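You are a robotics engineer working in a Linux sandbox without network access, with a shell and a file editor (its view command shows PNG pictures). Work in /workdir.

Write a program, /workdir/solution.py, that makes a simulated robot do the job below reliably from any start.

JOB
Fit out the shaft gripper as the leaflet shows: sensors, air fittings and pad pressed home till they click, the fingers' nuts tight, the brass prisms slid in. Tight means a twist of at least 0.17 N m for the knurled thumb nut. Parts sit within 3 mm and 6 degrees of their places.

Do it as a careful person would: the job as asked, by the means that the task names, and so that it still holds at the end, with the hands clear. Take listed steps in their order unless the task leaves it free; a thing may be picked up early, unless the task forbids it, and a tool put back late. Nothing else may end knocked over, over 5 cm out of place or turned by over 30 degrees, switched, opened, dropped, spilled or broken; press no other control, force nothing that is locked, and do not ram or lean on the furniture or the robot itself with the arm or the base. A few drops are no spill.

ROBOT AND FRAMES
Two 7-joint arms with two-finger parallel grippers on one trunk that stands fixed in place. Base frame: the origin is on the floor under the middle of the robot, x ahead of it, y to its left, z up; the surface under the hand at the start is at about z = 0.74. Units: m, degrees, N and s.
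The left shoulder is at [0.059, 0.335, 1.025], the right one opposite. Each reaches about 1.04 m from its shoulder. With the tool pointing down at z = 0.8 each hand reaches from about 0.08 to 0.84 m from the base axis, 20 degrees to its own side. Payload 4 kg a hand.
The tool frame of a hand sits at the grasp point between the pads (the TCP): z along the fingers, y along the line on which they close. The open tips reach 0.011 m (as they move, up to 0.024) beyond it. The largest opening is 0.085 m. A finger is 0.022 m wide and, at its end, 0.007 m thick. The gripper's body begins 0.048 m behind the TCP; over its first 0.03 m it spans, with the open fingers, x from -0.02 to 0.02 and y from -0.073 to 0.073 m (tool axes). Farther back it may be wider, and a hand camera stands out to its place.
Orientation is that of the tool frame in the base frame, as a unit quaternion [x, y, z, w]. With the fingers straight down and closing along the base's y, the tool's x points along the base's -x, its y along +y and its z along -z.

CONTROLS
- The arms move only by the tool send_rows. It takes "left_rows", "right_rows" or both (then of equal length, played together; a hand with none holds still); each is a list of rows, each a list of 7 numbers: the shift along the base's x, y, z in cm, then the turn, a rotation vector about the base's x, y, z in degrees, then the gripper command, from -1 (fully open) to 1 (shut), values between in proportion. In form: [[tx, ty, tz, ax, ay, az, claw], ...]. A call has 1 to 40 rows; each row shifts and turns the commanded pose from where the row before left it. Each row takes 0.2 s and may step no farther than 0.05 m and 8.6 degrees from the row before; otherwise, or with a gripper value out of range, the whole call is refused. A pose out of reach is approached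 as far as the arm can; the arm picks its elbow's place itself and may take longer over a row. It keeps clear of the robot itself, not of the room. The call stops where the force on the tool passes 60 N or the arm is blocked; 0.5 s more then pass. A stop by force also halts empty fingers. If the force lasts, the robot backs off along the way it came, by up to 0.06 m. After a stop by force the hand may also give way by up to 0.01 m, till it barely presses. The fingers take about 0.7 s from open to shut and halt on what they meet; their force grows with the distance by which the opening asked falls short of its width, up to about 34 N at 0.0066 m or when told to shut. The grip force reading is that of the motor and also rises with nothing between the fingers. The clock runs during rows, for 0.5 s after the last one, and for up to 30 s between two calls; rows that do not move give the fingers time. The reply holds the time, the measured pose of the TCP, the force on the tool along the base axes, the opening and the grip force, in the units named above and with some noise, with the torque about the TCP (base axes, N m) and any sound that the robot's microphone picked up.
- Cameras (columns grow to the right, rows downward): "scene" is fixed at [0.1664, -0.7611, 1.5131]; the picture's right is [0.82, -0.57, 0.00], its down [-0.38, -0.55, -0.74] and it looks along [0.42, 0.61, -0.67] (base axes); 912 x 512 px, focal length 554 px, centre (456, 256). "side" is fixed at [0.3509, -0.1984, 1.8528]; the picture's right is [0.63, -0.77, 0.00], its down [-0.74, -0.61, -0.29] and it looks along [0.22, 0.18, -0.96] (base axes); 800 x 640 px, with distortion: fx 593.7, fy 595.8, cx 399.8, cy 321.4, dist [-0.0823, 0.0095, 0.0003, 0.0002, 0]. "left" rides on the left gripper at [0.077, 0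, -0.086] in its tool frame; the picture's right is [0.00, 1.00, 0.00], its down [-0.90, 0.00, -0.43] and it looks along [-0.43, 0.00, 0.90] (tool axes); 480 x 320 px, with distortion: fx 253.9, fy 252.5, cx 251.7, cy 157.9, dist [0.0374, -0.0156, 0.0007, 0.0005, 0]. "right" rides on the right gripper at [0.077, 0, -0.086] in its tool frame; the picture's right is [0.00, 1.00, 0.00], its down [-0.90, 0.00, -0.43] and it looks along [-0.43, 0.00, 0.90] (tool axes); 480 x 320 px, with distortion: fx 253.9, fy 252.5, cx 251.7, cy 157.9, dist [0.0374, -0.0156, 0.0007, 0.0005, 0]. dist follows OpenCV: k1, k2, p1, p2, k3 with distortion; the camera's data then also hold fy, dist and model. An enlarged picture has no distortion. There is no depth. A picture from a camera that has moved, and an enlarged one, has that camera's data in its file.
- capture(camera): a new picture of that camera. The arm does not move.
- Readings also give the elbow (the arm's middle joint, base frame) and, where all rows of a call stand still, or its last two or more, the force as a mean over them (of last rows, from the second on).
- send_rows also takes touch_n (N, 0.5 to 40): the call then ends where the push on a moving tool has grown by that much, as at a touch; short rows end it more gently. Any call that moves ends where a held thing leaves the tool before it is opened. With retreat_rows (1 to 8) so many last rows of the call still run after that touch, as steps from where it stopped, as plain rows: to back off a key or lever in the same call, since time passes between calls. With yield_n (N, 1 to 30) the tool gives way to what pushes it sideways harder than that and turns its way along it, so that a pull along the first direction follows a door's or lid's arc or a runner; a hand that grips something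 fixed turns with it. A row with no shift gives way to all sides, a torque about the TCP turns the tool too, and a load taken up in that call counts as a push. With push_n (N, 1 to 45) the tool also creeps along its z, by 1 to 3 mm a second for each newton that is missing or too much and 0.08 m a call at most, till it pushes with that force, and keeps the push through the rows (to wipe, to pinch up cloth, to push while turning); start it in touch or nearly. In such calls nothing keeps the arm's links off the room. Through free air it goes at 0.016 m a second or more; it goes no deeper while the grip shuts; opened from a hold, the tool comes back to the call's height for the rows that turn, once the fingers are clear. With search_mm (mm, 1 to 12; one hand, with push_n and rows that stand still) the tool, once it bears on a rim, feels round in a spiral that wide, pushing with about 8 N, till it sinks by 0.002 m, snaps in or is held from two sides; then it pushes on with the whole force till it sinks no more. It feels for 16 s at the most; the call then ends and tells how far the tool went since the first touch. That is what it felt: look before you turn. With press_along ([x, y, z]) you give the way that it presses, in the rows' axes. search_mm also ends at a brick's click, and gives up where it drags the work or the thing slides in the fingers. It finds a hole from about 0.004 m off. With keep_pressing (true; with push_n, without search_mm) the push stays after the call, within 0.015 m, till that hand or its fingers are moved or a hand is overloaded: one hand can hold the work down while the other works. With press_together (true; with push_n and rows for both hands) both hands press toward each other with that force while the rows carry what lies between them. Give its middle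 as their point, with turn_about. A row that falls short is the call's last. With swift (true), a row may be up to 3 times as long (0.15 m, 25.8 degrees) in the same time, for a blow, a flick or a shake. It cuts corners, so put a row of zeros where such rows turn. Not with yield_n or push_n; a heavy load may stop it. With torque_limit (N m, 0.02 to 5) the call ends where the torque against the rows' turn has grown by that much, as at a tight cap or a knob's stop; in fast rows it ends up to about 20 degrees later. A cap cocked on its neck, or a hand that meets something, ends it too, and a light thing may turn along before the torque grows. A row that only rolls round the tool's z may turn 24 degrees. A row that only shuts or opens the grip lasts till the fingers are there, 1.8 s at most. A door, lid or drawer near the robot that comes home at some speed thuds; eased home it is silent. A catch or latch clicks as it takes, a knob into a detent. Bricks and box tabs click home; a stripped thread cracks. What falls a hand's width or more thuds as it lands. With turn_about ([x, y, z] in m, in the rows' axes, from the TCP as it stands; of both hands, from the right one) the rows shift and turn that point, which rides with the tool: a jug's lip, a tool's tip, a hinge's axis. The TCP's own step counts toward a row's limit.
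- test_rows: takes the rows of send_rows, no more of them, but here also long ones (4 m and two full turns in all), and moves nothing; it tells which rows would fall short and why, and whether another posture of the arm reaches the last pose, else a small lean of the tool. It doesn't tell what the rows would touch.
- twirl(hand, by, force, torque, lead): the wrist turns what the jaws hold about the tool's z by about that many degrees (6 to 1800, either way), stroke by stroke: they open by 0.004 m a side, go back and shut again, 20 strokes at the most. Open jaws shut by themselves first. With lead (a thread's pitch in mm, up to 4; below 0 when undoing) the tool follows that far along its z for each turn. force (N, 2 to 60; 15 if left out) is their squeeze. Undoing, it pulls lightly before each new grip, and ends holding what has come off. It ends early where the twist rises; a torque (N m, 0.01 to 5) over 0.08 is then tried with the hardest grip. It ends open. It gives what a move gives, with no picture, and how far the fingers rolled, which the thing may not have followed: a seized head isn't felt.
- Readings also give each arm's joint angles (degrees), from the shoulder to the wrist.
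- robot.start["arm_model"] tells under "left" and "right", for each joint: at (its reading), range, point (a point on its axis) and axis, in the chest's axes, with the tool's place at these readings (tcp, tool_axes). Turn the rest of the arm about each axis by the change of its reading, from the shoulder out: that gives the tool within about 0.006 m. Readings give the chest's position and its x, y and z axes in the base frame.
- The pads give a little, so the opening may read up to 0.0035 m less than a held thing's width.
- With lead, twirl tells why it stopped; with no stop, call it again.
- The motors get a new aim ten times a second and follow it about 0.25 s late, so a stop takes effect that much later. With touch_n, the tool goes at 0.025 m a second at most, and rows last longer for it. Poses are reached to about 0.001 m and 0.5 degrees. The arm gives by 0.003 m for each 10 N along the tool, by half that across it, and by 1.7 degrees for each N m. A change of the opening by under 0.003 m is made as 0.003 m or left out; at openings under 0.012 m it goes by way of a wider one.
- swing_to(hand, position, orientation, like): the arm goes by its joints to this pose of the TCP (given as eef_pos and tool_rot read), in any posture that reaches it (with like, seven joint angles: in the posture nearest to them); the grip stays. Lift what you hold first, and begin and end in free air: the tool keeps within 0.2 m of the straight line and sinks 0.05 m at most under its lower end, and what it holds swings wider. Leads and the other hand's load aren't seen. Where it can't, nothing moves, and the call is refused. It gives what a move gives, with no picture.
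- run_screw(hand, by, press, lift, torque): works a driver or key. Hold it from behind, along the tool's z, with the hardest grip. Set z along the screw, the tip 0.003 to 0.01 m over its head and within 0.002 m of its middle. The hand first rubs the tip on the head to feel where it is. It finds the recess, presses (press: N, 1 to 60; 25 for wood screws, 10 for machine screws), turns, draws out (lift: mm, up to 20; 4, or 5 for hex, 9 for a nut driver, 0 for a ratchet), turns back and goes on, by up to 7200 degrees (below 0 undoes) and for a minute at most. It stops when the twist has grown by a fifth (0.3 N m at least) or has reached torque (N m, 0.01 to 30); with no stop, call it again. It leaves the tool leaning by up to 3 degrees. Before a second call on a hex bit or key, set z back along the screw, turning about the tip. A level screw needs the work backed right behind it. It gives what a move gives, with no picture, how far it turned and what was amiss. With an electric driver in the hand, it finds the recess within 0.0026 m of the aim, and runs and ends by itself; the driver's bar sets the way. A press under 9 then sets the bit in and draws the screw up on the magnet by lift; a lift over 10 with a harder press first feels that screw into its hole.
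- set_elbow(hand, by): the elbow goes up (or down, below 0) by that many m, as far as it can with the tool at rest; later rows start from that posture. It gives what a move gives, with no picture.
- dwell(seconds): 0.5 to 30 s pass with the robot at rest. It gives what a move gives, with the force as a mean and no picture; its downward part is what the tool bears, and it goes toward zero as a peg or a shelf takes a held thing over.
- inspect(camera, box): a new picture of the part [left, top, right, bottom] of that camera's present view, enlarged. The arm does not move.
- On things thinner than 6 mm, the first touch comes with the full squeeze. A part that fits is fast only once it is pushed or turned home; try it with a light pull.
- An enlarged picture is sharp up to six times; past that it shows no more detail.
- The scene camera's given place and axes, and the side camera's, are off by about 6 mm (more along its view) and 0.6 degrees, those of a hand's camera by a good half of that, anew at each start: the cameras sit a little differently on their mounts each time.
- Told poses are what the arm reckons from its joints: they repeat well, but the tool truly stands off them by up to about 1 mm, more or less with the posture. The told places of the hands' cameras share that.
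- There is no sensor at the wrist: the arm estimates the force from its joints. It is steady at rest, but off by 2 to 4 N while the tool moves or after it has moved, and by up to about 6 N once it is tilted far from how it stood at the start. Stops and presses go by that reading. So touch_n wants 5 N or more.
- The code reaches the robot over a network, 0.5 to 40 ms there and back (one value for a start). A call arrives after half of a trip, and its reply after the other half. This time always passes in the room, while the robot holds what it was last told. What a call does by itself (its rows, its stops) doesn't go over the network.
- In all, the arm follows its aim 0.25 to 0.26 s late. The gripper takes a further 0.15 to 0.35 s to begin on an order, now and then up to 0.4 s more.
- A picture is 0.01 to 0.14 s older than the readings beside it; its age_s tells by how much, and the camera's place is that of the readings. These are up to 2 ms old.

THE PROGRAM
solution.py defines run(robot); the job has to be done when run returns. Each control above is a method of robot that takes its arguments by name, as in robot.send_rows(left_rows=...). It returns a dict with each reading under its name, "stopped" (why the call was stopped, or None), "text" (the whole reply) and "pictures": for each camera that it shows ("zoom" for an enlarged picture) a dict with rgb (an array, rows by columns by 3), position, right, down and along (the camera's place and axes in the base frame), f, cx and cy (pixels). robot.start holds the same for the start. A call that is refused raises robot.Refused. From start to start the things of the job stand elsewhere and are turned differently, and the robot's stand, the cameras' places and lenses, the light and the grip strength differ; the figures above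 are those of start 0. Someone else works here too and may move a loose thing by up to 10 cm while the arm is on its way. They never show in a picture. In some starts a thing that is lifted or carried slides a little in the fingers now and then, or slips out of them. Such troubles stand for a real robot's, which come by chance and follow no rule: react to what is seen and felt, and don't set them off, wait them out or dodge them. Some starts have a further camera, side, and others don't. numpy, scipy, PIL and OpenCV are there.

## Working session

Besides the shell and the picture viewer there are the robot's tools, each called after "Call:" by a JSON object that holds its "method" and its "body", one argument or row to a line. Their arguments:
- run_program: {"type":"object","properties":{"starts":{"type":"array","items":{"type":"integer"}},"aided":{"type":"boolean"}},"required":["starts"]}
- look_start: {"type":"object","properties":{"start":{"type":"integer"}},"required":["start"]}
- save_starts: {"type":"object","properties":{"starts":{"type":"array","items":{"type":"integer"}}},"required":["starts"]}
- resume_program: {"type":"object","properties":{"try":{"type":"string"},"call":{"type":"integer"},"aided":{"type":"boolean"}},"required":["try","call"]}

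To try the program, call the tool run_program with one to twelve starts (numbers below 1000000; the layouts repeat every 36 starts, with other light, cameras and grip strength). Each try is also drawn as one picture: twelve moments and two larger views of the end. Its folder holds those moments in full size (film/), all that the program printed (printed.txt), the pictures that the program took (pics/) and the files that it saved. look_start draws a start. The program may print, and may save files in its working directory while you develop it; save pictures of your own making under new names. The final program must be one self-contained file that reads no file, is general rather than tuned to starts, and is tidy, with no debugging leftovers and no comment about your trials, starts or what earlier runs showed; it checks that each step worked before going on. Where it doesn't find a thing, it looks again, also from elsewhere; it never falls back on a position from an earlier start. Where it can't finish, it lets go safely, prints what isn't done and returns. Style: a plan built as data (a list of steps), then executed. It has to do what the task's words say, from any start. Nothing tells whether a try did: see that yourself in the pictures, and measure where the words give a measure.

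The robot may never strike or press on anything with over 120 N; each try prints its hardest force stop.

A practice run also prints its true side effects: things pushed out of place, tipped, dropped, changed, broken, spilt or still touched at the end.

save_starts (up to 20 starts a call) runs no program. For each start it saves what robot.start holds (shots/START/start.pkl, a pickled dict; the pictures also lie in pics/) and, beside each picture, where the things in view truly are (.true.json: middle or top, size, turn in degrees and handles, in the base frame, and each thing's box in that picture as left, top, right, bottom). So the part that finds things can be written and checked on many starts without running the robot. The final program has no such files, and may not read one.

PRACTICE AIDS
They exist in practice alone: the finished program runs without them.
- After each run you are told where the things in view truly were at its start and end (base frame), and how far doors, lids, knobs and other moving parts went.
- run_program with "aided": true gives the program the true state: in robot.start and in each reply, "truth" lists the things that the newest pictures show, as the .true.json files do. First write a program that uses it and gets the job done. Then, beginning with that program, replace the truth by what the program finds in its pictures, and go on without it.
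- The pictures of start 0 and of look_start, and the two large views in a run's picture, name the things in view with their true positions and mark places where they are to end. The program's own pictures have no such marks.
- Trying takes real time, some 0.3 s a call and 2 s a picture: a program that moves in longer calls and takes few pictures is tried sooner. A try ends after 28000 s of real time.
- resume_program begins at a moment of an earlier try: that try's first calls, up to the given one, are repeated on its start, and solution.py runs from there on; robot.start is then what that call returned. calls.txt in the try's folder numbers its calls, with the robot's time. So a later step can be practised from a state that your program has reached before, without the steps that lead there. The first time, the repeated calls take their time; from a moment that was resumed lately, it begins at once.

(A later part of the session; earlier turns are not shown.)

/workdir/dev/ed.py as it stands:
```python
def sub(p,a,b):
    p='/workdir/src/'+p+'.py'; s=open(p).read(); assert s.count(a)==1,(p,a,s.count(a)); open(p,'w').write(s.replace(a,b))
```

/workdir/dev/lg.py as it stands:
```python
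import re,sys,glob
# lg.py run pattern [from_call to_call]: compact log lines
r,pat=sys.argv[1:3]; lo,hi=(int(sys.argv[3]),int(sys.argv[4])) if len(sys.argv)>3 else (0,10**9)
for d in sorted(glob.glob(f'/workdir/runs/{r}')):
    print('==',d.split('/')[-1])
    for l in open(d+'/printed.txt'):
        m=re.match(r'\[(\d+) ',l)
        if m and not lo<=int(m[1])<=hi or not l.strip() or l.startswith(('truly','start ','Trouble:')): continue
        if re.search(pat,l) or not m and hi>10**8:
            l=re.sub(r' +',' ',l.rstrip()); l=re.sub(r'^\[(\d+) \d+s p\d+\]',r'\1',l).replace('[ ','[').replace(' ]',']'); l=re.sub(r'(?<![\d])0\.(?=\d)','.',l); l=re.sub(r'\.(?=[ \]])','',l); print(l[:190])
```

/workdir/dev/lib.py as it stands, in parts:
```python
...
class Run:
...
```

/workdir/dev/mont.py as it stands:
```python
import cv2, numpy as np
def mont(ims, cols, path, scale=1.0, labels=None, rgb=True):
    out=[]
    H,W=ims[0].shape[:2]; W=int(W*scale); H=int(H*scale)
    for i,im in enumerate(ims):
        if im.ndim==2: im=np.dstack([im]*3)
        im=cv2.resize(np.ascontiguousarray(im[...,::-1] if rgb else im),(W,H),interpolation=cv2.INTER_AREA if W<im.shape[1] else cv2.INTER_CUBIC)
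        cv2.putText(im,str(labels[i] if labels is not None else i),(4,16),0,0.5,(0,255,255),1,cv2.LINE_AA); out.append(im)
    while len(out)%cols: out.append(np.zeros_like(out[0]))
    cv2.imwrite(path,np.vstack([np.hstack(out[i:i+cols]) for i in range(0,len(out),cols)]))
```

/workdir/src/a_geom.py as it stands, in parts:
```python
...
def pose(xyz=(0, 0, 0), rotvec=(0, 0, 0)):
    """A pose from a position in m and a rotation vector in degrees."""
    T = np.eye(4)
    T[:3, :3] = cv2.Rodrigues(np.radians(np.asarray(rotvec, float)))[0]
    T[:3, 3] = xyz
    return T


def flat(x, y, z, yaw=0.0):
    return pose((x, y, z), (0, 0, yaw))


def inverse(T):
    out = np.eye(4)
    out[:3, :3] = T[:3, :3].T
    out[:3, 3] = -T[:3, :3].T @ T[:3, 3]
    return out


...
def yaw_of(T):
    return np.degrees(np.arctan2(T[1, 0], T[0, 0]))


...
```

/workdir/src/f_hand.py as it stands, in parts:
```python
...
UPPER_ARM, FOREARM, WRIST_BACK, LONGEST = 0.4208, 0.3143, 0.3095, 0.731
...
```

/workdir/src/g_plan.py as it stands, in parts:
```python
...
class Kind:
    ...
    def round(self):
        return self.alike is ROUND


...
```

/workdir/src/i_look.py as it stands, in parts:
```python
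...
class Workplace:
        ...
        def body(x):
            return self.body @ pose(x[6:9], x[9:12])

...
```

```bash
cd /workdir && cat src/a_geom.py src/f_hand.py src/g_plan.py
```

```text
"""Fits out the shaft gripper as its leaflet shows.

PLAN lists the steps in the leaflet's order. The hands' cameras find the body and the parts by their shapes; each step
is then carried out and checked by sight, sound and force before the next one begins.
"""

import itertools
from contextlib import suppress
from dataclasses import dataclass
from functools import cache, cached_property

import cv2
import numpy as np
from scipy.spatial import ConvexHull
from scipy.spatial.transform import Rotation

MM = 0.001
TABLE_Z = 0.74
UP = np.array([0.0, 0.0, 1.0])


# ---------------------------------------------------------------- poses (4 x 4 matrices)

def pose(xyz=(0, 0, 0), rotvec=(0, 0, 0)):
    """A pose from a position in m and a rotation vector in degrees."""
    T = np.eye(4)
    T[:3, :3] = cv2.Rodrigues(np.radians(np.asarray(rotvec, float)))[0]
    T[:3, 3] = xyz
    return T


def flat(x, y, z, yaw=0.0):
    return pose((x, y, z), (0, 0, yaw))


def inverse(T):
    out = np.eye(4)
    out[:3, :3] = T[:3, :3].T
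    out[:3, 3] = -T[:3, :3].T @ T[:3, 3]
    return out


def apply(T, points):
    return np.asarray(points, float) @ T[:3, :3].T + T[:3, 3]


def shifted(T, by):
    out = T.copy()
    out[:3, 3] += by
    return out


def raised(T, dz):
    return shifted(T, (0, 0, dz))


def turned(T, rotvec, about=None):
    """T turned about axes of the base frame that run through a point (its own origin by default)."""
    about = T[:3, 3] if about is None else np.asarray(about)
    return pose(about, rotvec) @ shifted(T, -about)


def turn_between(A, B):
    """The rotation vector, in degrees about the base axes, that takes A to B."""
    return Rotation.from_matrix(B[:3, :3] @ A[:3, :3].T).as_rotvec(degrees=True)


def yaw_of(T):
    return np.degrees(np.arctan2(T[1, 0], T[0, 0]))


def tilt_of(T):
    return angle_between(UP, T[:3, 2])


def wrap(angle):
    return (angle + 180.0) % 360.0 - 180.0


def norm(v):
    return float(np.linalg.norm(v))


def unit(v):
    v = np.asarray(v, float)
    return v / np.maximum(np.linalg.norm(v, axis=-1, keepdims=True), 1e-12)


def dot(a, b):
    return (a * b).sum(-1)


def angle_between(a, b):
    return np.degrees(np.arctan2(np.linalg.norm(np.cross(a, b), axis=-1), dot(a, b)))


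def least_turn(a, b):
    """The rotation vector, in degrees, that takes one direction to another."""
    return unit(np.cross(a, b) + (0, 1e-9, 0)) * angle_between(a, b)


def ramp(value, zero, one):
    return np.clip((value - zero) / (one - zero), 0, 1)


# ---------------------------------------------------------------- one arm with its camera

DOWN = pose(rotvec=(0, 180, 0))
SHOULDER = np.array([0.059, 0.335, 1.025])
ROW_SHIFT, ROW_TURN, MOST_ROWS = 0.04, 8.0, 40
UPPER_ARM, FOREARM, WRIST_BACK, LONGEST = 0.4208, 0.3143, 0.3095, 0.731
MOST_BEND, MOST_ROLL, MOST_LEAN = 108.0, 182.0, 72.0
GIVE = 1.7      # degrees for each N m


class Trouble(Exception):
    """An attempt did not work out."""


class DeadEnd(Trouble):
    """Another attempt would not help."""


def pointing_down(x, y, z, yaw=0.0):
    """A tool pose with the jaws straight down; at yaw 0 the camera looks away from the robot."""
    return flat(x, y, z, yaw) @ DOWN


def backed(T, distance):
    """A tool pose, raised on a way that keeps what is between the jaws midway between them."""
    return shifted(T, distance * unit(UP - T[2, 1] * T[:3, 1]))


def lean_and_yaw(T):
    """Splits a tool pose into a lean from straight down (a rotation vector) and a yaw."""
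    lean = least_turn(-UP, T[:3, 2])
    return lean, yaw_of(pose(rotvec=-lean) @ T @ DOWN)


def steps_along(poses, turn_pace=8.5):
    """The shifts (m) and turns (degrees) that lead from each pose to the next."""
    steps = []
    for here, there in zip(poses, poses[1:]):
        step = np.r_[there[:3, 3] - here[:3, 3], turn_between(here, there)]
        pieces = int(norm(step[3:]) / turn_pace) + 1
        steps += [step / pieces] * pieces
    return steps


class Hand:
    def __init__(self, robot, name):
        self.robot, self.name = robot, name
        self.side = 1 if name == "left" else -1
        self.shoulder = SHOULDER * (1, self.side, 1)
        self.lens = robot.capture(camera=name)["pictures"][name]
        self.mount_error = np.eye(4)
        self.claw = -1.0
        self.sounds = []
        self.shunned = []       # tool poses at which something went wrong
        self.read(robot.start)

    def read(self, reply):
        self.pose = pose(reply[self.name + "_eef_pos"])
        self.pose[:3, :3] = Rotation.from_quat(reply[self.name + "_tool_rot"]).as_matrix()
        self.opening = reply[self.name + "_opening"]
        self.force = np.array(reply[self.name + "_wrist_force"])
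        self.torque = np.array(reply[self.name + "_ft_torque"])
        self.joints = np.array(reply[self.name + "_joint angles"])
        if reply.get("heard"):
            self.sounds.append(str(reply["heard"]))
        return reply

    @property
    def camera_in_tool(self):
        return CAMERA_MOUNT @ self.mount_error

    @property
    def holds(self):
        return self.claw > 0.99 and self.opening > 0.004

    @property
    def clicks(self):
        return sum("snap" in sound or "click" in sound for sound in self.sounds)

    # -- what it can reach

    def to_wrist(self, tools):
        return tools[..., :3, 3] - WRIST_BACK * tools[..., :3, 2] - self.shoulder

    def posture(self, tools):
        """The seven joint angles, with the elbow on top, for a tool pose or an array of them."""
        x, y, z = (tools[..., :3, i] for i in range(3))
        to_wrist = self.to_wrist(tools)
        span, way = np.linalg.norm(to_wrist, axis=-1, keepdims=True), unit(to_wrist)
        across = unit(np.cross(UP, way))
        cosine = np.clip((FOREARM ** 2 + span ** 2 - UPPER_ARM ** 2) / (2 * FOREARM * span), -1, 1)
        forearm = cosine * way + np.sqrt(1 - cosine ** 2) * np.cross(across, way)
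        upper_arm = unit(to_wrist - FOREARM * forearm)
        swing, twist, roll = self.side * np.degrees(np.arctan2(
            [-way[..., 1], dot(z, across), -dot(forearm, y)],
            [way[..., 0], dot(z, np.cross(across, forearm)), dot(forearm, x)]))
        return np.array([swing, angle_between(UP, upper_arm), 0 * swing, angle_between(upper_arm, forearm),
                         twist, angle_between(forearm, z), roll])

    def effort(self, tools, lift):
        """How awkward each of an array of tool poses is; infinite where it, or a lift from it, is out of reach."""
        to_wrist, lean = self.to_wrist(tools), angle_between(-UP, tools[..., :3, 2])
        span, stretch = np.sort(np.linalg.norm([to_wrist, to_wrist + lift * UP], axis=-1), axis=0)
        able = (stretch < LONGEST) & (span > 0.27) & (lean < MOST_LEAN) & (np.abs(tools[..., 2, 1]) < 0.6)
        tools, lean = tools[able], lean[able]
        twist, bend, roll = np.abs(self.posture(tools)[4:])
        cost = (0.25 * lean + 10 * ramp(lean, 45, 65) + 40 * np.abs(tools[:, 2, 1])
                + 15 * ramp(stretch[able], LONGEST - 0.016, LONGEST) ** 2 + roll / 60 + 30 * ramp(roll, 135, 165)
                + 30 * ramp(bend, 30, 15) + 30 * ramp(bend, MOST_BEND - 10, MOST_BEND) + 30 * ramp(twist, 95, 125))
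        for T in self.shunned:
            cost += 15 * ((np.abs(tools - T) < (0.35, 0.35, 0.35, 0.02)).all((1, 2)))
        efforts = np.full(able.shape, np.inf)
        efforts[able] = np.where((bend < MOST_BEND) & (twist < 125), cost, np.inf)
        return efforts

    def eased(self, T):
        """The pose, tipped outward and shifted toward the shoulder as far as it takes to be in reach."""
        outward = unit(self.to_wrist(T) * (1, 1, 0))
        leans = (turned(T, np.cross(outward, UP) * lean) for lean in range(0, 90, 2))
        T = next((L for L in leans if self.posture(L)[5] < MOST_BEND), T)
        to_wrist = self.to_wrist(T)
        excess = norm(to_wrist[:2]) - np.sqrt(max(LONGEST ** 2 - to_wrist[2] ** 2, 0.01))
        return shifted(T, -max(excess, 0) * outward)

    def viewpoint(self, point, distance, roll):
        """A pose that points at a point from a distance, leaning no more than the reach asks for.

        roll is the last joint's angle: at 0 the camera looks toward the shoulder, at 180 away from it.
        """
        outward = unit((point - self.shoulder) * (1, 1, 0))
        T = pointing_down(*(point + distance * UP), np.degrees(np.arctan2(*outward[1::-1])) + 180 - self.side * roll)
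        leans = (turned(T, np.cross(outward, UP) * lean, point) for lean in range(0, 60, 2))
        return next((L for L in leans if norm(self.to_wrist(L)) < LONGEST - 0.015), self.eased(T))

    # -- moving

    def send(self, steps, **options):
        """Plays steps with the present grip; tells why they ended early, if they did.

        Rows count to two decimals, so the way is rounded as a whole, not step by step.
        """
        way = np.round(np.cumsum(steps, axis=0) * (100, 100, 100, 1, 1, 1), 2)
        rows = [[*row, self.claw] for row in np.diff(way, axis=0, prepend=0).tolist()]
        reply = self.read(self.robot.send_rows(**{self.name + "_rows": rows}, **options))
        return reply["stopped"] or next((f"{key}: {reply[key]}" for key in reply if "out of reach" in key), None)

    def hold_still(self, rows=2):
        self.send([np.zeros(6)] * rows)

    def path(self, goals, pace):
        """For each goal, the poses that lead to it, turning the way round that the last joint allows."""
        legs, here, roll = [], self.pose, self.joints[6]
        for goal in goals:
            (lean0, yaw0), (lean1, yaw1) = lean_and_yaw(here), lean_and_yaw(goal)
            roll += wrap(self.posture(goal)[6] - self.posture(here)[6] + self.side * (yaw1 - yaw0))
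            turn = min((wrap(yaw1 - yaw0) + k * 360 for k in (-1, 0, 1)),
                       key=lambda t: abs(t) + 30 * max(abs(roll - self.side * t) - MOST_ROLL, 0))
            roll = np.clip(roll - self.side * turn, -175, 175)
            start, way = here[:3, 3], goal[:3, 3] - here[:3, 3]
            n = int(np.ceil(max(norm(way) / pace, np.hypot(turn, norm(lean1 - lean0)) / ROW_TURN) - 1e-4))
            legs.append([turned(pointing_down(*(start + s * way), yaw0 + s * turn), lean0 + s * (lean1 - lean0))
                         for s in np.linspace(0, 1, n + 1)])
            here = goal
        return legs

    def steps_through(self, goals, pace=ROW_SHIFT):
        return [step for leg in self.path(goals, pace) for step in steps_along(leg)]

    def play(self, steps):
        for first in range(0, len(steps), MOST_ROWS):
            stop = self.send(steps[first:first + MOST_ROWS])
            if stop:
                raise Trouble(f"the {self.name} arm stopped: {stop}")

    def move(self, *goals):
        self.play(self.steps_through(goals) + [np.zeros(6)] * 2)

    def settle_at(self, goal):
        """Goes to a goal nearby and corrects what it missed it by."""
        for _ in range(3):
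            self.move(goal)
            if norm((self.pose - goal)[:2, 3]) < 0.4 * MM:
                break

    def swing(self, goal):
        """Goes to a goal high over the bench by the joints, which brings the elbow back on top."""
        self.read(self.robot.swing_to(hand=self.name, position=goal[:3, 3].tolist(), like=self.posture(goal).tolist(),
                                      orientation=Rotation.from_matrix(goal[:3, :3]).as_quat().tolist()))

    def feel(self, *goals, touch=6.0):
        """Goes slowly through goals until something is touched; tells how far above the last the tool is then."""
        pace = max(0.005, norm((goals[-1] - self.pose)[:3, 3]) / 25)
        self.send(self.steps_through(goals, pace)[:MOST_ROWS] or [np.zeros(6)], touch_n=touch)
        return (self.pose - goals[-1])[2, 3]

    def press(self, force, deepest, free):
        """Pushes straight down, giving way sideways, till a click, the force or the depth, and lets up again.

        free is the force reading in free air.
        """
        start, sent, clicks = self.pose[:3, 3], np.zeros(3), self.clicks
        inward = unit((self.shoulder - start) * (1, 1, 0))
        for _ in range(30):
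            felt = self.force - free
            if felt[2] > (min(force, 10) if self.clicks > clicks else force) or self.pose[2, 3] < deepest:
                break
            down = 2.5 * MM * ramp(norm(felt[:2]), 5, 2)
            step = np.r_[np.clip(felt[:2] * 0.2 * MM, -MM, MM), -down] + 0.12 * down * inward
            if self.send([np.r_[step, 0, 0, 0]]):
                return
            sent += step
        note("press", np.round((self.pose[:3, 3] - start) * 1000, 1), self.force - free)
        self.send([np.r_[self.pose[:3, 3] - start - sent, 0, 0, 0] / 3] * 3)

    def set_opening(self, opening, wait=True):
        self.claw = float(np.clip(1 - 2 * opening / WIDEST, -1, 1))
        if wait:
            self.hold_still(1)

    # -- looking

    def look(self, points=None, margin=0.0):
        """A picture enlarged round points of the base frame; with none, the whole view."""
        height, width = self.lens["rgb"].shape[:2]
        size = np.array([width, height], float)
        middle, half = size / 2, size / 2
        if points is not None:
            seen = apply(inverse(self.pose @ self.camera_in_tool), np.atleast_2d(points))
            depth = np.maximum(seen[:, 2:], 0.03)
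            pixels = self.lens["f"] * seen[:, :2] / depth + (self.lens["cx"], self.lens["cy"])
            rim = self.lens["f"] * margin / depth
            low, high = (pixels - rim).min(0), (pixels + rim).max(0)
            half = size / 2 * np.clip(((high - low) / size).max(), 1 / 6, 1)
            middle = np.clip((low + high) / 2, half, size - half)
        frame = [int(round(v)) for v in (*(middle - half), *(middle + half))]
        picture = self.robot.inspect(camera=self.name, box=frame)["pictures"]["zoom"]
        return View(picture, self.pose, self.camera_in_tool, self.opening)


# ---------------------------------------------------------------- the plan

ACROSS = {"x": (0, 0, 90), "y": (0, 0, 0), "z": (90, 0, 0)}


@dataclass(frozen=True)
class Grip:
    """A way to hold a part, in mm."""
    at: tuple                   # the part's point between the pads
    width: float
    beyond: float               # how far the tips reach past that point
    across: str = "y"           # the part's axis along which the jaws close
    cost: float = 0.0
    stays_above: float = 0.0    # the height over the seat below which the jaws have no room
    aside: float = 0.0          # how far off the pads' middle the point is


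def pinches(across, width, *points):
    """Grips with the very tips, for a part that has fallen; the first point is the best."""
    return tuple(Grip(at, width, 3.5, across, 10 + 2 * i + 0.5 * abs(aside), aside=aside)
                 for i, at in enumerate(points) for aside in (-7, 0, 7))


@dataclass(frozen=True, eq=False)
class Kind:
    name: str
    shape: Shape
    colour: str
    patch: float        # the least area of that colour that it shows, m^2
    alike: tuple        # the turns that leave it as it was
    falls: tuple        # the sides on which it can lie, the handiest first
    lead_in: float      # how far above its seat it meets its pin, socket or slot, mm
    grips: tuple        # those with which it can be seated
    pinches: tuple

    @property
    def round(self):
        return self.alike is ROUND


@dataclass(frozen=True, eq=False)
class Step:
    action: str         # "press", "set", "screw" or "slide"
    kind: Kind
    place: str
    seat: np.ndarray    # the part's pose in the body's frame

    def __str__(self):
        return f"{self.action} a {self.kind.name} {self.place}"


ROUND = tuple(all_round(np.eye(4), 15))
EITHER_END_UP = (np.eye(4), pose((0, 0, 36 * MM), (180, 0, 0)))
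ON_SIDE_OR_HEAD = ((1, 0, 0), (0, 0, 1))

PADS = Kind("pad", PAD, "red", 1e-4, ROUND, ON_SIDE_OR_HEAD, 13.5,
            (Grip((0, 0, 15), 24, 9), Grip((0, 0, 21), 24, 8, cost=5)),
            pinches("y", 24, (0, 0, 14), (0, 0, 22), (0, 0, 6)) + pinches("y", 18, (0, 0, 36))
            + pinches("z", 44, (0, 0, 22)))
SENSORS = Kind("sensor", SENSOR, "orange", 4e-5, ROUND, ON_SIDE_OR_HEAD, 18,
               (Grip((0, 0, 39), 12, 14), Grip((0, 0, 43), 12, 9, cost=5)),
               pinches("y", 12, (0, 0, 30), (0, 0, 44), (0, 0, 10)) + pinches("z", 54, (0, 0, 27)))
VALVES = Kind("throttle valve", VALVE, "blue", 6e-5, ROUND, ON_SIDE_OR_HEAD, 12,
              (Grip((0, 0, 14), 19, 9), Grip((0, 0, 18), 19, 7, cost=5)),
              pinches("y", 19, (0, 0, 12), (0, 0, 19), (0, 0, 5)) + pinches("y", 11.4, (0, 0, 31))
              + pinches("z", 36, (0, 0, 18)))
SILENCERS = Kind("silencer", SILENCER, "brown", 1e-4, ROUND, ((1, 0, 0.04), (0, 0, 1)), 12,
                 (Grip((0, 0, 28), 17, 10), Grip((0, 0, 30), 17, 8, cost=3)),
                 pinches("y", 17, (0, 0, 26), (0, 0, 33)) + pinches("y", 19, (0, 0, 7))
                 + pinches("z", 41, (0, 0, 20.5)))
FINGERS = Kind("finger", FINGER, "metal", 2e-4, (np.eye(4),),
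               ((0, 1, 0), (0, -1, 0), (1, 0, 0), (-0.57, 0, -0.82), (-0.684, 0, 0.729)), 22,
               (Grip((29, 0, 56), 29.6, 12), Grip((28.8, 0, 54), 20, 10, "x")),
               pinches("y", 29.6, (29, 0, 30), (29, 0, 46), (27, 0, 10), (8, 0, 6), (30, 0, 62),
                       (-12, 0, 6), (-30, 0, 6))
               + pinches("x", 20, *((28.8, y, z) for y in (0, -8, 8) for z in (42, 26, 54)))
               + pinches("z", 12.1, *((x, y, 6.05) for x in (-8, -28) for y in (0, -8, 8))))
NUTS = Kind("thumb nut", NUT, "black", 2e-4, ROUND, ((0.92, 0, -0.39), *ON_SIDE_OR_HEAD), 10,
            (Grip((0, 0, 18.5), 24.6, 7), Grip((0, 0, 20), 24.6, 4, cost=5)),
            pinches("y", 24.6, (0, 0, 18.5)) + pinches("y", 13.6, (0, 0, 6)) + pinches("z", 24, (0, 0, 12)))
PRISMS = Kind("prism", PRISM, "brass", 2.5e-4, EITHER_END_UP, ((1, 0, 0), (-1, 0, 0), (0, 1, 0), (-0.5, 0.87, 0)), 36,
              (Grip((10.5, 0, 28), 29.6, 9), Grip((0, 0, 31.5), 24.5, 5, "x", cost=28, stays_above=36)),
              pinches("y", 29.6, (1, 0, 18), (4, 0, 26), (8, 0, 31))
              + pinches("x", 24.5, (0, 0, 32), (0, -4, 32), (0, 4, 32))
              + pinches("z", 36, (3, 0, 18), (5, 8, 18)))


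def on_body(x, y, z, yaw=0.0):
    return flat(x * MM, y * MM, z * MM, yaw)


SIDES = {"left": 1, "right": -1}
SLIDES = {f"{row} {side}": on_body(x, y * 71.0, SLIDE_TOP, -90 * y)
          for row, x in (("back", ROW), ("front", -ROW)) for side, y in SIDES.items()}
NUT_ON_FINGER, PRISM_IN_FINGER = on_body(-22, 0, 12.1), on_body(41.4, 0, 36.2)

PLAN = [
    Step("press", PADS, "onto the middle pin", on_body(0, 0, 52.5)),
    *(Step("press", SENSORS, f"into the {side} socket", on_body(0, y * SOCKET, 56.5)) for side, y in SIDES.items()),
    *(Step("press", VALVES, f"onto the inner {side} nipple", on_body(NIPPLE, y * 25, MANIFOLD_TOP))
      for side, y in SIDES.items()),
    *(Step("press", SILENCERS, f"onto the outer {side} nipple", on_body(NIPPLE, y * 75, MANIFOLD_TOP))
      for side, y in SIDES.items()),
    *(Step("set", FINGERS, f"on the {name} slide", slide) for name, slide in SLIDES.items()),
    *(Step("screw", NUTS, f"onto the {name} stud", slide @ NUT_ON_FINGER) for name, slide in SLIDES.items()),
    *(Step("slide", PRISMS, f"into the {name} finger", slide @ PRISM_IN_FINGER) for name, slide in SLIDES.items()),
]
KINDS = (FINGERS, PRISMS, PADS, VALVES, SILENCERS, NUTS, SENSORS)
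```

```bash
cd /workdir/dev && python - <<'EOF'
from ed import sub
sub('i_look', '''    def follow_body(self, views, reach, covers=()):''', '''    def enter_body(self, T):
        """Moves the body over the bench to where it is now seen, as both arms reckon it."""
        def moved(before):
            after = T @ inverse(self.body) @ before
            return flat(*after[:2, 3], before[2, 3], yaw_of(after))

        self.body, self.body_for = moved(self.body), {hand: moved(before) for hand, before in self.body_for.items()}

    def follow_body(self, views, reach, covers=()):''')
sub('i_look', '''            self.body_for = {hand: found.pose @ inverse(self.body) @ T for hand, T in self.body_for.items()}
            self.body = found.pose
''', '''            self.enter_body(found.pose)
''')
sub('i_look', '''                moved = flat(*found.pose[:2, 3], self.body[2, 3], yaw_of(found.pose)) @ inverse(self.body)
                self.body, self.body_for = moved @ self.body, {h: moved @ T for h, T in self.body_for.items()}
                return
''', '''                return self.enter_body(found.pose)
''')
EOF
cd /workdir; grep -n "enter_body" -A3 src/i_look.py; cat src/h_bench.py; cat build.py
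```

```text
141:    def enter_body(self, T):
142-        """Moves the body over the bench to where it is now seen, as both arms reckon it."""
143-        def moved(before):
144-            after = T @ inverse(self.body) @ before
--
156:            self.enter_body(found.pose)
157-        return found.score > PASSABLE
158-
159-    def refind_body(self):
--
168:                return self.enter_body(found.pose)
169-        raise Trouble("the gripper's body is no longer to be seen")
170-
171-    # -- the loose parts


# ---------------------------------------------------------------- what stands on the bench, and the room round it

@dataclass(eq=False)
class Thing:
    kind: Kind
    pose: np.ndarray
    score: float = 1.0
    seen_from: float = 0.0      # the camera's distance when the pose was measured

    @property
    def middle(self):
        return apply(self.pose, self.kind.shape.middle)

    @property
    def upright(self):
        return any(tilt_of(self.pose @ turn) < 1 for turn in self.kind.alike)

    @property
    def fallen(self):
        return not self.upright or self.middle[2] > TABLE_Z + self.kind.shape.middle[2] + 0.01


@cache
def rests_of(kind):
    """The poses in which a part rests on the bench with its middle over the origin: upright, then fallen."""
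    rests = []
    for down in (-UP, *kind.falls):
        T = pose(rotvec=least_turn(np.array(down), -UP))
        lowest = apply(T, kind.shape.corners)[:, 2].min()
        rests.append(shifted(T, (*-apply(T, kind.shape.middle)[:2], TABLE_Z - lowest)))
    return rests


MAP_FROM, MAP_SIZE, COARSE = np.array([0.1, -0.8]), (1100, 1600), 4
MARGINS = (1, 3, 6, 12)
CRAMPED = (25.0, 8.0, 2.0, 0.0)


@cache
def coarse_grid():
    cells = np.stack(np.meshgrid(*[np.arange(COARSE / 2, n, COARSE) for n in MAP_SIZE], indexing="ij"), axis=-1)
    return np.dstack([MAP_FROM + cells * MM, np.full(cells.shape[:2], TABLE_Z)])


def bare_and_foreign(overviews, known):
    """Which cells of the bench were seen bare, and how high whatever else stands there is taken to be.

    overviews lists pictures with their maps of green.
    """
    grid = coarse_grid()
    bare, other = np.zeros((2, *grid.shape[:2]), bool)
    for view, green_map in overviews:
        pixels = view.project(grid)
        seen = view.inside(pixels) & (lookup(np.float32(view.covered(known)), pixels) < 0.01)
        green = lookup(green_map, pixels) > 0.4
        bare |= seen & green
        other |= seen & ~green
    foreign = cv2.morphologyEx(np.uint8(other & ~bare), cv2.MORPH_OPEN, np.ones((3, 3)))
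    return bare, np.minimum(0.033 + 1.8 * depth_inside(foreign) * COARSE * MM, 0.28) * foreign


class Room:
    """The heights of things over the bench, cell by cell of 1 mm, also widened by each of the MARGINS."""

    def __init__(self, foreign, things):
        self.heights = grown = np.float32(foreign).repeat(COARSE, 0).repeat(COARSE, 1)
        for shape, T in things:
            for solid in shape.solids:
                self._add(solid, T)
        self.widened = []
        for margin in range(1, MARGINS[-1] + 1):
            kernel = cv2.getStructuringElement(cv2.MORPH_CROSS if margin % 2 else cv2.MORPH_RECT, (3, 3))
            grown = cv2.dilate(grown, kernel)
            if margin in MARGINS:
                self.widened.append(grown)

    def _add(self, solid, T):
        cells = self._cells(apply(T, solid.corners))
        (i0, j0), (i1, j1) = cells.min(0), cells.max(0) + 1
        places = MAP_FROM + np.mgrid[i0:i1, j0:j1].transpose(1, 2, 0) * MM
        floor = np.dstack([places, np.full(places.shape[:2], TABLE_Z)])
        slope = solid.planes[:, :3] @ T[2, :3]
        slope[np.abs(slope) < 1e-6] = 1e-6
        rise = (0.3 * MM - apply(inverse(T), floor) @ solid.planes[:, :3].T - solid.planes[:, 3]) / slope
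        top, bottom = rise[..., slope > 0].min(-1), rise[..., slope < 0].max(-1)
        self.heights[i0:i1, j0:j1] = np.maximum(self.heights[i0:i1, j0:j1], np.where(top > bottom, top, 0))

    @staticmethod
    def _cells(points):
        return np.clip(np.round((points[:, :2] - MAP_FROM) / MM).astype(int), 0, np.array(MAP_SIZE) - 1)

    def _depth(self, heights, points, margin):
        below = heights[tuple(self._cells(points).T)]
        headroom = np.where(below > 0, min(margin, 3), min(margin - 1, 1)) * MM
        return float((TABLE_Z + below + headroom - points[:, 2]).max())

    def blocks(self, points):
        return self._depth(self.heights, points, 0) > 0

    def lift_needed(self, points):
        return self._depth(self.widened[-1], points, MARGINS[-1])

    def crowding(self, point):
        """By how many mm things rise above a point, as a mean over the 4 cm round it."""
        i, j = np.maximum(self._cells(point[None])[0] - 40, 0)
        return float(np.maximum(TABLE_Z + self.heights[i:i + 81, j:j + 81] - point[2], 0).mean() / MM)

    def cost(self, points):
        """Nothing where the points are well clear, more the tighter it is, infinite where they would touch."""
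        cost = np.inf
        for heights, margin, cramped in zip(self.widened, MARGINS, CRAMPED):
            if self._depth(heights, points, margin) > 0:
                break
            cost = cramped
        return cost


# ---------------------------------------------------------------- choosing a hand and a grasp

PICK_GAP, RELEASE_GAP = 0.010, 0.006
LOOK_HEIGHT, DRAG = 0.05, 0.03


@dataclass(eq=False)
class Grasp:
    tool: np.ndarray    # in the part's frame
    grip: Grip
    gap: float          # how much wider than the part the jaws are as they come

    @property
    def width(self):
        return self.grip.width * MM

    @cached_property
    def let_go(self):
        """How far above its seat the part is when the jaws have to open."""
        if not self.grip.stays_above:
            return 0.0
        return (self.grip.stays_above + 3.5) * MM - apply(self.tool, jaws_outline(self.width))[:, 2].min()

    def cramping(self, room, tool, gap):
        """How tight it is at a tool pose for the hand, which opens by a gap there."""
        if room.blocks(apply(tool, jaws_outline(self.width))):
            return np.inf
        return room.cost(apply(tool, hand_outline(self.width + gap)))


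@cache
def grasps_of(kind, for_seating):
    """Each grip of a kind, with the hand pitched to any angle about the line on which the jaws close."""
    grasps = []
    for grip in kind.grips if for_seating else kind.grips + kind.pinches:
        near = hand_outline((grip.width + 3) * MM)
        near = near[near[:, 2] > -0.07]
        step, gap = (5, PICK_GAP) if grip in kind.grips else (10, RELEASE_GAP)
        for flip, pitch in itertools.product((0, 180), range(0, 360, step)):
            tool = (pose(np.array(grip.at) * MM, ACROSS[grip.across]) @ flat(0, 0, 0, flip) @ pose(rotvec=(0, pitch, 0))
                    @ pose((grip.aside * MM, 0, grip.beyond * MM - tip_depth(grip.width * MM))))
            if kind.shape.distance(apply(tool, near)).min() > 0:
                grasps.append(Grasp(tool, grip, gap))
    return grasps


@dataclass
class Transfer:
    cost: float
    hand: Hand = None
    thing: Thing = None
    grasp: Grasp = None
    start: np.ndarray = None
    goal: np.ndarray = None
    to_seat: bool = False


def cheapest(costs, extra, limit):
    """The index with the least costs[i] + extra(i) under a limit, and that sum; extra is asked as seldom as can be."""
    best = None
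    for i in np.argsort(costs):
        if costs[i] >= limit:
            break
        cost = costs[i] + extra(i)
        if cost < limit:
            best, limit = i, cost
    return best, np.inf if best is None else limit


def plan_transfer(hands, thing, goals, room, onward=None, best=Transfer(np.inf)):
    """The easiest way to take a thing and put it at one of the goals, or the best so far if none is easier.

    The goals are seats, unless onward tells for each what it would cost to go on from there.
    """
    to_seat = onward is None
    grasps = grasps_of(thing.kind, to_seat)
    tools = np.array([g.tool for g in grasps])[:, None]
    starts, goals = thing.pose @ np.array(thing.kind.alike), np.array(goals)
    for hand in hands:
        pick_effort = hand.effort(starts @ tools, 0.02)
        put_effort = np.full((len(grasps), len(goals)), np.inf)
        able = np.isfinite(pick_effort).any(1)
        put_effort[able] = (1.5 * hand.effort(goals @ tools[able], (thing.kind.lead_in + 6) * MM) if to_seat
                            else 0.5 * hand.effort(goals @ tools[able], 0.02) + onward)
        least = pick_effort.min(1) + put_effort.min(1) + [g.grip.cost for g in grasps]
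        for g in np.argsort(least):
            if least[g] >= best.cost:
                break
            grasp, limit = grasps[g], best.cost - grasps[g].grip.cost

            def at_pick(i):
                tool = starts[i] @ grasp.tool
                sight = np.linspace(thing.middle, (backed(tool, LOOK_HEIGHT) @ CAMERA_MOUNT)[:3, 3], 40)[3:]
                return grasp.cramping(room, tool, grasp.gap) + 12 * room.blocks(sight)

            def at_put(j):
                return grasp.cramping(room, raised(goals[j] @ grasp.tool, to_seat * grasp.let_go), RELEASE_GAP)

            i, pick = cheapest(pick_effort[g], at_pick, limit - put_effort[g].min())
            j, put = cheapest(put_effort[g], at_put, limit - pick if i is not None else -1)
            if j is not None:
                best = Transfer(grasp.grip.cost + pick + put, hand, thing, grasp, starts[i], goals[j], to_seat)
    return best


def tips_on(tool, point):
    """A tool pose, shifted so that the shut jaws rest on a point."""
    tips = apply(tool, jaws_outline(0.0))
    return shifted(tool, point - tips[tips[:, 2] < tips[:, 2].min() + MM].mean(0))


def plan_drag(hands, thing, room):
    """A hand, its pose with the shut jaws on top of a thing, and the shift that draws the thing into the open."""
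    skin = apply(thing.pose, thing.kind.shape.skin[0][:, :3])
    top = skin[np.argmax(skin[:, 2] - 0.5 * np.linalg.norm((skin - thing.middle)[:, :2], axis=1))]
    core = thing.middle + 0.7 * (skin - thing.middle)
    tools = np.array([tips_on(T, top) for lean in (0, 15, 30, 45) for spin in all_round(DOWN, 45)
                      for T in all_round(turned(spin, (0, lean, 0)), 30)])
    ways = [DRAG * T[:3, 0] for T in all_round(np.eye(4), 15)]
    for way in sorted(ways, key=lambda way: room.crowding(thing.middle + way) + 10 * norm(thing.middle + way)):
        if not any(room.blocks(core + share * way) for share in (0.3, 0.5, 0.7, 1)):
            swept = cache(lambda i: max(room.cost(apply(tools[i], hand_outline(0.0)) + s * way) for s in (0, 0.5, 1)))
            (i, _), hand = min(((cheapest(hand.effort(tools, 0.02), swept, np.inf), hand) for hand in hands),
                               key=lambda choice: choice[0][1])
            if i is not None:
                return hand, tools[i], way
    return None


def plan_stroke(hands, seat, room):
    """The hand and its tool poses, in turning order, for a long and easy stroke that runs a nut down."""
    best = (np.inf, None, None)
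    for grasp in (g for g in grasps_of(NUTS, True) if tilt_of(g.tool) > 140):
        tools = seat @ np.array(ROUND[::-1]) @ grasp.tool
        cramping = np.array([grasp.cramping(room, T, RELEASE_GAP) for T in tools])
        for hand in hands:
            costs = 2 * hand.effort(tools, 0.012) + cramping + grasp.grip.cost
            for first, length in itertools.product(range(-len(tools), 0), range(2, 9)):
                stroke = np.arange(first, first + length + 1)
                best = min(best, (costs[stroke].mean() + 60 / length, hand, tools[stroke]), key=lambda b: b[0])
    return best[1:]
import sys,glob,re
src=''.join(open(f).read() for f in sorted(glob.glob('/workdir/src/[a-y]_*.py')))
if len(sys.argv)>1:
    out=src+open('/workdir/dev/hook.py').read()+''.join(open(f'/workdir/dev/{a}.py').read() for a in sys.argv[1:])
else:
    out=''.join(l for l in src.splitlines(True) if not re.match(r'\s*(note|keep)\(',l))
    assert not re.search(r'\b(note|keep|wdelta|delta)\(|\.n\b',out), re.findall(r'.*(?:\b(?:note|keep|wdelta|delta)\(|\.n\b).*',out)
open('/workdir/solution.py','w').write(out)
import builtins,dis
g={}; code=compile(out,'solution.py','exec'); import types; m=types.ModuleType('solution'); sys.modules['solution']=m; exec(code,m.__dict__)
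def walk(c):
    for i in dis.get_instructions(c):
        if i.opname=='LOAD_GLOBAL' and i.argval not in m.__dict__ and not hasattr(builtins,i.argval): print('UNDEFINED',i.argval,c.co_name)
    for k in c.co_consts:
        if hasattr(k,'co_code'): walk(k)
walk(code)
for a in sorted(set(re.findall(r'(?:self|hand|load|fitter|room|view|grasp|thing|kind|move|step|found)\.(\w+)',out))):
    if not re.search(r'def %s\b|self\.%s\b[^=\n]*= |^    %s: '%(a,a,a),out,re.M) and a not in('n','mean','min','max','sum'): print('attr?',a)
print(len(out.splitlines()),'lines')
```

```bash
cd /workdir; ls runs | tail -12; sed -n 700,722p runs/032_start87/calls.txt | cut -c1-400; python dev/lg.py '032_start87' 'TROUBLE|take|STEP|DRAG' | sed -n 1,200p | grep -n "out of reach" | head
```

```text
031_start76
031_start77
031_start78
031_start79
031_start80
031_start81
031_start82
031_start83
032_start84
032_start85
032_start86
032_start87
700 1163.5 s send_rows
701 1165.1 s send_rows
702 1165.8 s send_rows
703 1168.4 s send_rows
704 1170.2 s send_rows
705 1170.2 s inspect
706 1170.5 s inspect
707 1177.7 s send_rows
708 1182.6 s send_rows
709 1183.8 s send_rows
710 1185.1 s send_rows
711 1186.2 s send_rows
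712 1192.0 s send_rows
713 1195.2 s send_rows
714 1198.4 s send_rows
715 1198.5 s inspect
716 1199.8 s send_rows
717 1202.1 s send_rows
718 1203.5 s send_rows
719 1203.5 s inspect
720 1208.9 s send_rows
721 1208.9 s inspect
722 1210.5 s send_rows
79:708 TROUBLE the right arm stopped: right hand out of reach, approached as far as the arm can: row 21 (row 21: the arm would meet the other arm; short by .034 m and 1.0 degrees)
82:709 TROUBLE the right arm stopped: right hand out of reach, approached as far as the arm can: row 1 (row 1: the arm would meet the other arm; short by .0 m and 4.0 degrees)
85:710 TROUBLE the right arm stopped: right hand out of reach, approached as far as the arm can: row 1 (row 1: the arm would meet the other arm; short by .003 m and 4.0 degrees)
88:711 TROUBLE the right arm stopped: right hand out of reach, approached as far as the arm can: row 1 (row 1: the arm would meet the other arm; short by .0 m and 8.0 degrees)
91:712 TROUBLE the right arm stopped: right hand out of reach, approached as far as the arm can: row 24 (row 24: the arm would meet the other arm; short by .037 m and 1.0 degrees)
94:713 TROUBLE the right arm stopped: right hand out of reach, approached as far as the arm can: row 2 (row 2: the arm would meet the other arm; short by .0 m and 4.0 degrees)
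```

```bash
cd /workdir; python dev/lg.py '032_start87' '.' | awk '$1>=690 && $1<=722' | cut -c1-330; cat dev/hook.py; cat dev/lib.py | head -80
```

```text
690 at [.3 -.2 .7 .1 -.1 -.1] [0 1.6 1.4]
693 check 260 .83 [.1 .2 .4 -.1 .1 -.1]
693 STEPDONE 7 fallen left [] missing 0
693 STEP set a finger on the back right slide
693 take left cost 1 lean 0 0 x (28.8, 0, 54) .0 [.391 .213 .776] seat
695 pre 261 .76 [-.1 -.4 -.3 0 0 -.3]
699 watch 262 .83 [.4 -.3 .1] .84 .0199
700 HEARD thud
702 DROPPED row 3 [-.163 .117 .194]
702 TROUBLE the finger slipped out of the jaws
702 STEP set a finger on the back right slide
705 better finger .79 [.1 -.2 0]
705 better finger .84 [0 .4 -.1]
705 better prism .75 [0 -.7 .5]
705 better thumb nut .86 [.3 -.5 0]
705 better thumb nut .86 [.3 .6 0]
705 better thumb nut .9 [.4 -.4 0]
706 264 [.367 .215 .755] 90 .81
706 take right cost 34 lean 40 50 x (28.8, 0, 54) .0 [.367 .215 .755] [.45 .058 .74]
708 TROUBLE the right arm stopped: right hand out of reach, approached as far as the arm can: row 21 (row 21: the arm would meet the other arm; short by .034 m and 1.0 degrees)
708 STEP set a finger on the back right slide
708 take right cost 35 lean 45 45 x (28.8, 0, 54) .0 [.367 .215 .755] [.45 .058 .74]
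709 TROUBLE the right arm stopped: right hand out of reach, approached as far as the arm can: row 1 (row 1: the arm would meet the other arm; short by .0 m and 4.0 degrees)
709 STEP set a finger on the back right slide
709 take right cost 49 lean 40 50 x (28.8, 0, 54) .0 [.367 .215 .755] [.45 .058 .74]
710 TROUBLE the right arm stopped: right hand out of reach, approached as far as the arm can: row 1 (row 1: the arm would meet the other arm; short by .003 m and 4.0 degrees)
710 STEP set a finger on the back right slide
710 take right cost 50 lean 45 45 x (28.8, 0, 54) .0 [.367 .215 .755] [.45 .058 .74]
711 TROUBLE the right arm stopped: right hand out of reach, approached as far as the arm can: row 1 (row 1: the arm would meet the other arm; short by .0 m and 8.0 degrees)
711 STEP set a finger on the back right slide
711 take right cost 51 lean 40 50 x (28.8, 0, 26) 0 [.367 .215 .755] [.45 .058 .74]
712 TROUBLE the right arm stopped: right hand out of reach, approached as far as the arm can: row 24 (row 24: the arm would meet the other arm; short by .037 m and 1.0 degrees)
712 STEP set a finger on the back right slide
712 take right cost 54 lean 40 50 x (28.8, 0, 26) 0 [.367 .215 .755] [.45 .058 .74]
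713 TROUBLE the right arm stopped: right hand out of reach, approached as far as the arm can: row 2 (row 2: the arm would meet the other arm; short by .0 m and 4.0 degrees)
713 STEP set a finger on the back right slide
713 take right cost 57 lean 20 70 x (28.8, 0, 54) -7 [.367 .215 .755] [.45 .058 .74]
715 pre 265 .76 [.6 -.3 -.8 0 0 0]
719 watch 266 .79 [.2 -.1 -.2] .79 .0199
721 watch 267 .66 [.2 -.4 -.1] .67 .0199

# ---- dev hooks
import pickle, time, traceback, sys
np.set_printoptions(suppress=True,linewidth=200,precision=3)
LOG=[]; KEPT=[]; SNAPS=[]; CALLS=[]; NOW=[0.]
def note(*a): print(f'[{len(CALLS)} {NOW[0]:.0f}s p{len(LOG)}]',*a,flush=True)
def keep(*a): KEPT.append(a)
class Spy:
    def __init__(s,r): s._r=r
    def __getattr__(s,n):
        f=getattr(s._r,n)
        if n in('start','Refused'): return f
        def g(**k):
            r=f(**k); NOW[0]=r.get('time_s',NOW[0]); CALLS.append((n,k,{a:b for a,b in r.items() if a not in('pictures','text')}))
            if r.get('heard'): note('HEARD',r['heard'])
            if r.get('stopped') and 'as much as was asked' not in r['stopped']: note('STOPPED',r['stopped'][:150])
            return r
        return g
_look=Hand.look
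def look(self,*a,**k):
    v=_look(self,*a,**k); v.n=len(LOG)
    LOG.append((self.name,dict(f=v.f,cx=v.centre[0]+.5,cy=v.centre[1]+.5),v.tool,v.opening,self.camera_in_tool)); return v
Hand.look=look
def state(W):
    return dict(call=len(CALLS),pic=len(LOG),body=W.body,body_for={h.name:b for h,b in W.body_for.items()},holder=W.holder,loose=[(t.kind.name,t.pose,t.score) for t in W.loose],
        fitted={PLAN.index(s):T for s,T in W.fitted.items()},hand=W.hand and W.hand.name,claw={h.name:h.claw for h in W.hands},bare=W.bare,foreign=W.foreign,mount={h.name:h.mount_error for h in W.hands})
def dump(W):
    SNAPS.append(state(W)); pickle.dump((LOG,SNAPS[-1],SNAPS,KEPT,CALLS),open('log.pkl','wb'))
def restore(W,path,i=None):
    d=pickle.load(open(path,'rb')); st=d[1] if i is None else d[2][i]
    K={k.name:k for k in KINDS}
    W.body=st['body']; W.holder=st['holder']; W.bare,W.foreign=st['bare'],st['foreign']
    W.loose=[Thing(K[n],T,s) for n,T,s in st['loose']]; W.fitted={PLAN[i]:T for i,T in st['fitted'].items()}; W.hand=next(h for h in W.hands if h.name==st['hand'])
    base=(W.bare,W.foreign); W.map_bench=lambda:None
    for h in W.hands: h.claw=st['claw'][h.name]
    for h in W.hands: h.mount_error=st['mount'][h.name]; W.body_for[h]=st['body_for'][h.name]
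def delta(A,B): 
    D=inverse(A)@B; return np.round(np.r_[D[:3,3]*1000,Rotation.from_matrix(D[:3,:3]).as_rotvec(degrees=True)],1)+0
def wdelta(A,B): return np.round(np.r_[(B[:3,3]-A[:3,3])*1000,turn_between(A,B)],1)+0
import os
os.environ['OMP_NUM_THREADS']=os.environ['OPENBLAS_NUM_THREADS']='1'
import pickle, time, glob, json, sys
exec(compile(''.join(open(f).read() for f in sorted(glob.glob('/workdir/src/[a-y]_*.py'))),'all','exec'))
from mont import mont
np.set_printoptions(suppress=True,linewidth=200,precision=3)
def draw(view,items,scale=1,covers=()):
    im=np.ascontiguousarray(view.rgb.astype(np.uint8)); im=cv2.resize(im,None,fx=scale,fy=scale,interpolation=cv2.INTER_CUBIC)
    for shape,T in items:
        s=shape.edges_seen_from(apply(inverse(T),view.camera[:3,3])); P=apply(T,s[:,:3]); P=P[view.unhidden(P,covers)]; p=(view.project(P)+.5)*scale-.5
        for u,v in np.round(p).astype(int):
            if 0<=u<im.shape[1] and 0<=v<im.shape[0]: im[v,u]=(255,0,255)
    return im
def truth(s):
    seen={}
    for f in glob.glob(f'/workdir/shots/{s}/pics/*.true.json'):
        for t in json.load(open(f))['things']: seen[(t['name'],tuple(t['centre']))]=t
    return list(seen.values())
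def note(*a): print(*a)
def keep(*a): pass
def delta(A,B): 
    D=inverse(A)@B; return np.round(np.r_[D[:3,3]*1000,Rotation.from_matrix(D[:3,:3]).as_rotvec(degrees=True)],1)+0
def wdelta(A,B): return np.round(np.r_[(B[:3,3]-A[:3,3])*1000,turn_between(A,B)],1)+0
KN={k.name:k for k in KINDS}
class Run:
    def __init__(s,r):
        s.d=glob.glob(f'/workdir/runs/{r}')[0]; s.LOG,_,s.SNAPS,s.KEPT,s.CALLS=pickle.load(open(s.d+'/log.pkl','rb'))
        s.fs=sorted(glob.glob(s.d+'/pics/*_zoom.png'),key=lambda f:int(os.path.basename(f).split('_')[0]))
    def view(s,n):
        h,p,tool,op,cam=s.LOG[n]; return View(dict(p,rgb=cv2.imread(s.fs[n])[...,::-1].copy()),tool,cam,op)
class FakeRobot:
    class Refused(Exception): pass
    start={f'{h}_{k}':v for h in('left','right') for k,v in dict(eef_pos=(.4,0,1),tool_rot=(0,1,0,0),opening=.085,wrist_force=(0,0,0),ft_torque=(0,0,0)).items()}
    start.update({h+'_joint angles':[0]*7 for h in('left','right')})
    def capture(s,camera): return {'pictures':{camera:dict(rgb=np.zeros((320,480,3)),f=253.9,cx=251.7,cy=157.9)}}
def world(st):
    W=Fitter(FakeRobot())
    W.body=st['body']; W.holder=st['holder']; W.bare,W.foreign=st['bare'],st['foreign']
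    W.loose=[Thing(KN[n],T,s) for n,T,s in st['loose']]; W.fitted={PLAN[i]:T for i,T in st['fitted'].items()}
    return W
```

```bash
cd /workdir/dev; python - <<'EOF'
from lib import *
r=Run('032_start87')
for i in range(705,715):
    n,k,rep=r.CALLS[i]
    print(i,n,[ (a,len(b)) if isinstance(b,list) else (a,b) for a,b in k.items()])
    if 'left_eef_pos' in rep:
        for h in('left','right'):
            T=pose(rep[h+'_eef_pos']); T[:3,:3]=Rotation.from_quat(rep[h+'_tool_rot']).as_matrix()
            print('   ',h,rep[h+'_eef_pos'],'wrist',np.round(T[:3,3]-WRIST_BACK*T[:3,2],3),'elbow',rep[h+'_elbow'],rep[h+'_joint angles'])
EOF
grep -l "other arm" ../runs/0{2,3}*/printed.txt
```

```text
705 inspect [('camera', 'left'), ('box', 4)]
706 send_rows [('left_rows', 15)]
    left [0.44, 0.5202, 1.0696] wrist [0.44  0.52  1.379] elbow [0.1588, 0.386, 1.4299] [-26.7, 15.7, 0.0, 83.5, 0.1, 80.6, 86.8]
    right [0.4402, -0.5206, 1.0696] wrist [ 0.442 -0.52   1.379] elbow [0.137, -0.4519, 1.4199] [-54.9, 20.6, -41.2, 82.1, 13.7, 82.5, 73.8]
707 send_rows [('right_rows', 30)]
    left [0.4398, 0.5205, 1.0697] wrist [0.439 0.52  1.379] elbow [0.1588, 0.386, 1.4299] [-26.7, 15.7, 0.0, 83.5, 0.1, 80.6, 86.8]
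    right [0.3581, 0.251, 1.0694] wrist [0.181 0.319 1.314] elbow [0.169, 0.0131, 1.2441] [73.5, 59.2, -36.1, 22.1, 69.8, 110.5, 71.3]
708 send_rows [('right_rows', 33)]
    left [0.44, 0.5204, 1.0697] wrist [0.44  0.52  1.379] elbow [0.1588, 0.386, 1.4299] [-26.7, 15.7, 0.0, 83.5, 0.1, 80.6, 86.8]
    right [0.358, 0.2511, 1.0695] wrist [0.18  0.318 1.314] elbow [0.169, 0.0119, 1.245] [73.4, 59.0, -35.9, 22.5, 69.5, 110.2, 67.6]
709 send_rows [('right_rows', 11)]
    left [0.4399, 0.5204, 1.0697] wrist [0.44  0.52  1.379] elbow [0.1588, 0.386, 1.4299] [-26.7, 15.7, 0.0, 83.5, 0.1, 80.6, 86.8]
    right [0.3581, 0.2511, 1.0694] wrist [0.181 0.318 1.314] elbow [0.169, 0.0119, 1.245] [73.4, 59.0, -35.9, 22.5, 69.5, 110.2, 67.7]
710 send_rows [('right_rows', 33)]
    left [0.4399, 0.5204, 1.0697] wrist [0.44  0.52  1.379] elbow [0.1588, 0.386, 1.4299] [-26.7, 15.7, 0.0, 83.5, 0.1, 80.6, 86.8]
    right [0.358, 0.2511, 1.0694] wrist [0.18  0.318 1.314] elbow [0.169, 0.0119, 1.245] [73.4, 59.0, -35.9, 22.5, 69.5, 110.2, 67.7]
711 send_rows [('right_rows', 31)]
    left [0.44, 0.5202, 1.0697] wrist [0.44  0.52  1.379] elbow [0.1588, 0.386, 1.4299] [-26.7, 15.7, 0.0, 83.5, 0.1, 80.6, 86.8]
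    right [0.3791, 0.2413, 1.0271] wrist [0.204 0.323 1.269] elbow [0.1759, 0.0108, 1.2429] [72.1, 59.1, -24.8, 28.8, 59.0, 105.0, -109.6]
712 send_rows [('right_rows', 31)]
    left [0.44, 0.5202, 1.0698] wrist [0.44  0.52  1.379] elbow [0.1588, 0.386, 1.4299] [-26.7, 15.7, 0.0, 83.5, 0.1, 80.6, 86.8]
    right [0.3779, 0.2416, 1.0278] wrist [0.203 0.325 1.269] elbow [0.2221, 0.02, 1.1941] [66.7, 67.2, -72.7, 27.0, 103.1, 117.6, -99.7]
713 send_rows [('right_rows', 11)]
    left [0.44, 0.5202, 1.0698] wrist [0.44  0.52  1.379] elbow [0.1588, 0.386, 1.4299] [-26.7, 15.7, 0.0, 83.5, 0.1, 80.6, 86.8]
    right [0.3542, 0.2554, 0.822] wrist [0.261 0.306 1.113] elbow [0.309, -0.0041, 1.121] [54.0, 77.7, -74.3, 46.4, 86.4, 99.5, -127.4]
714 inspect [('camera', 'right'), ('box', 4)]
../runs/032_start87/printed.txt
```

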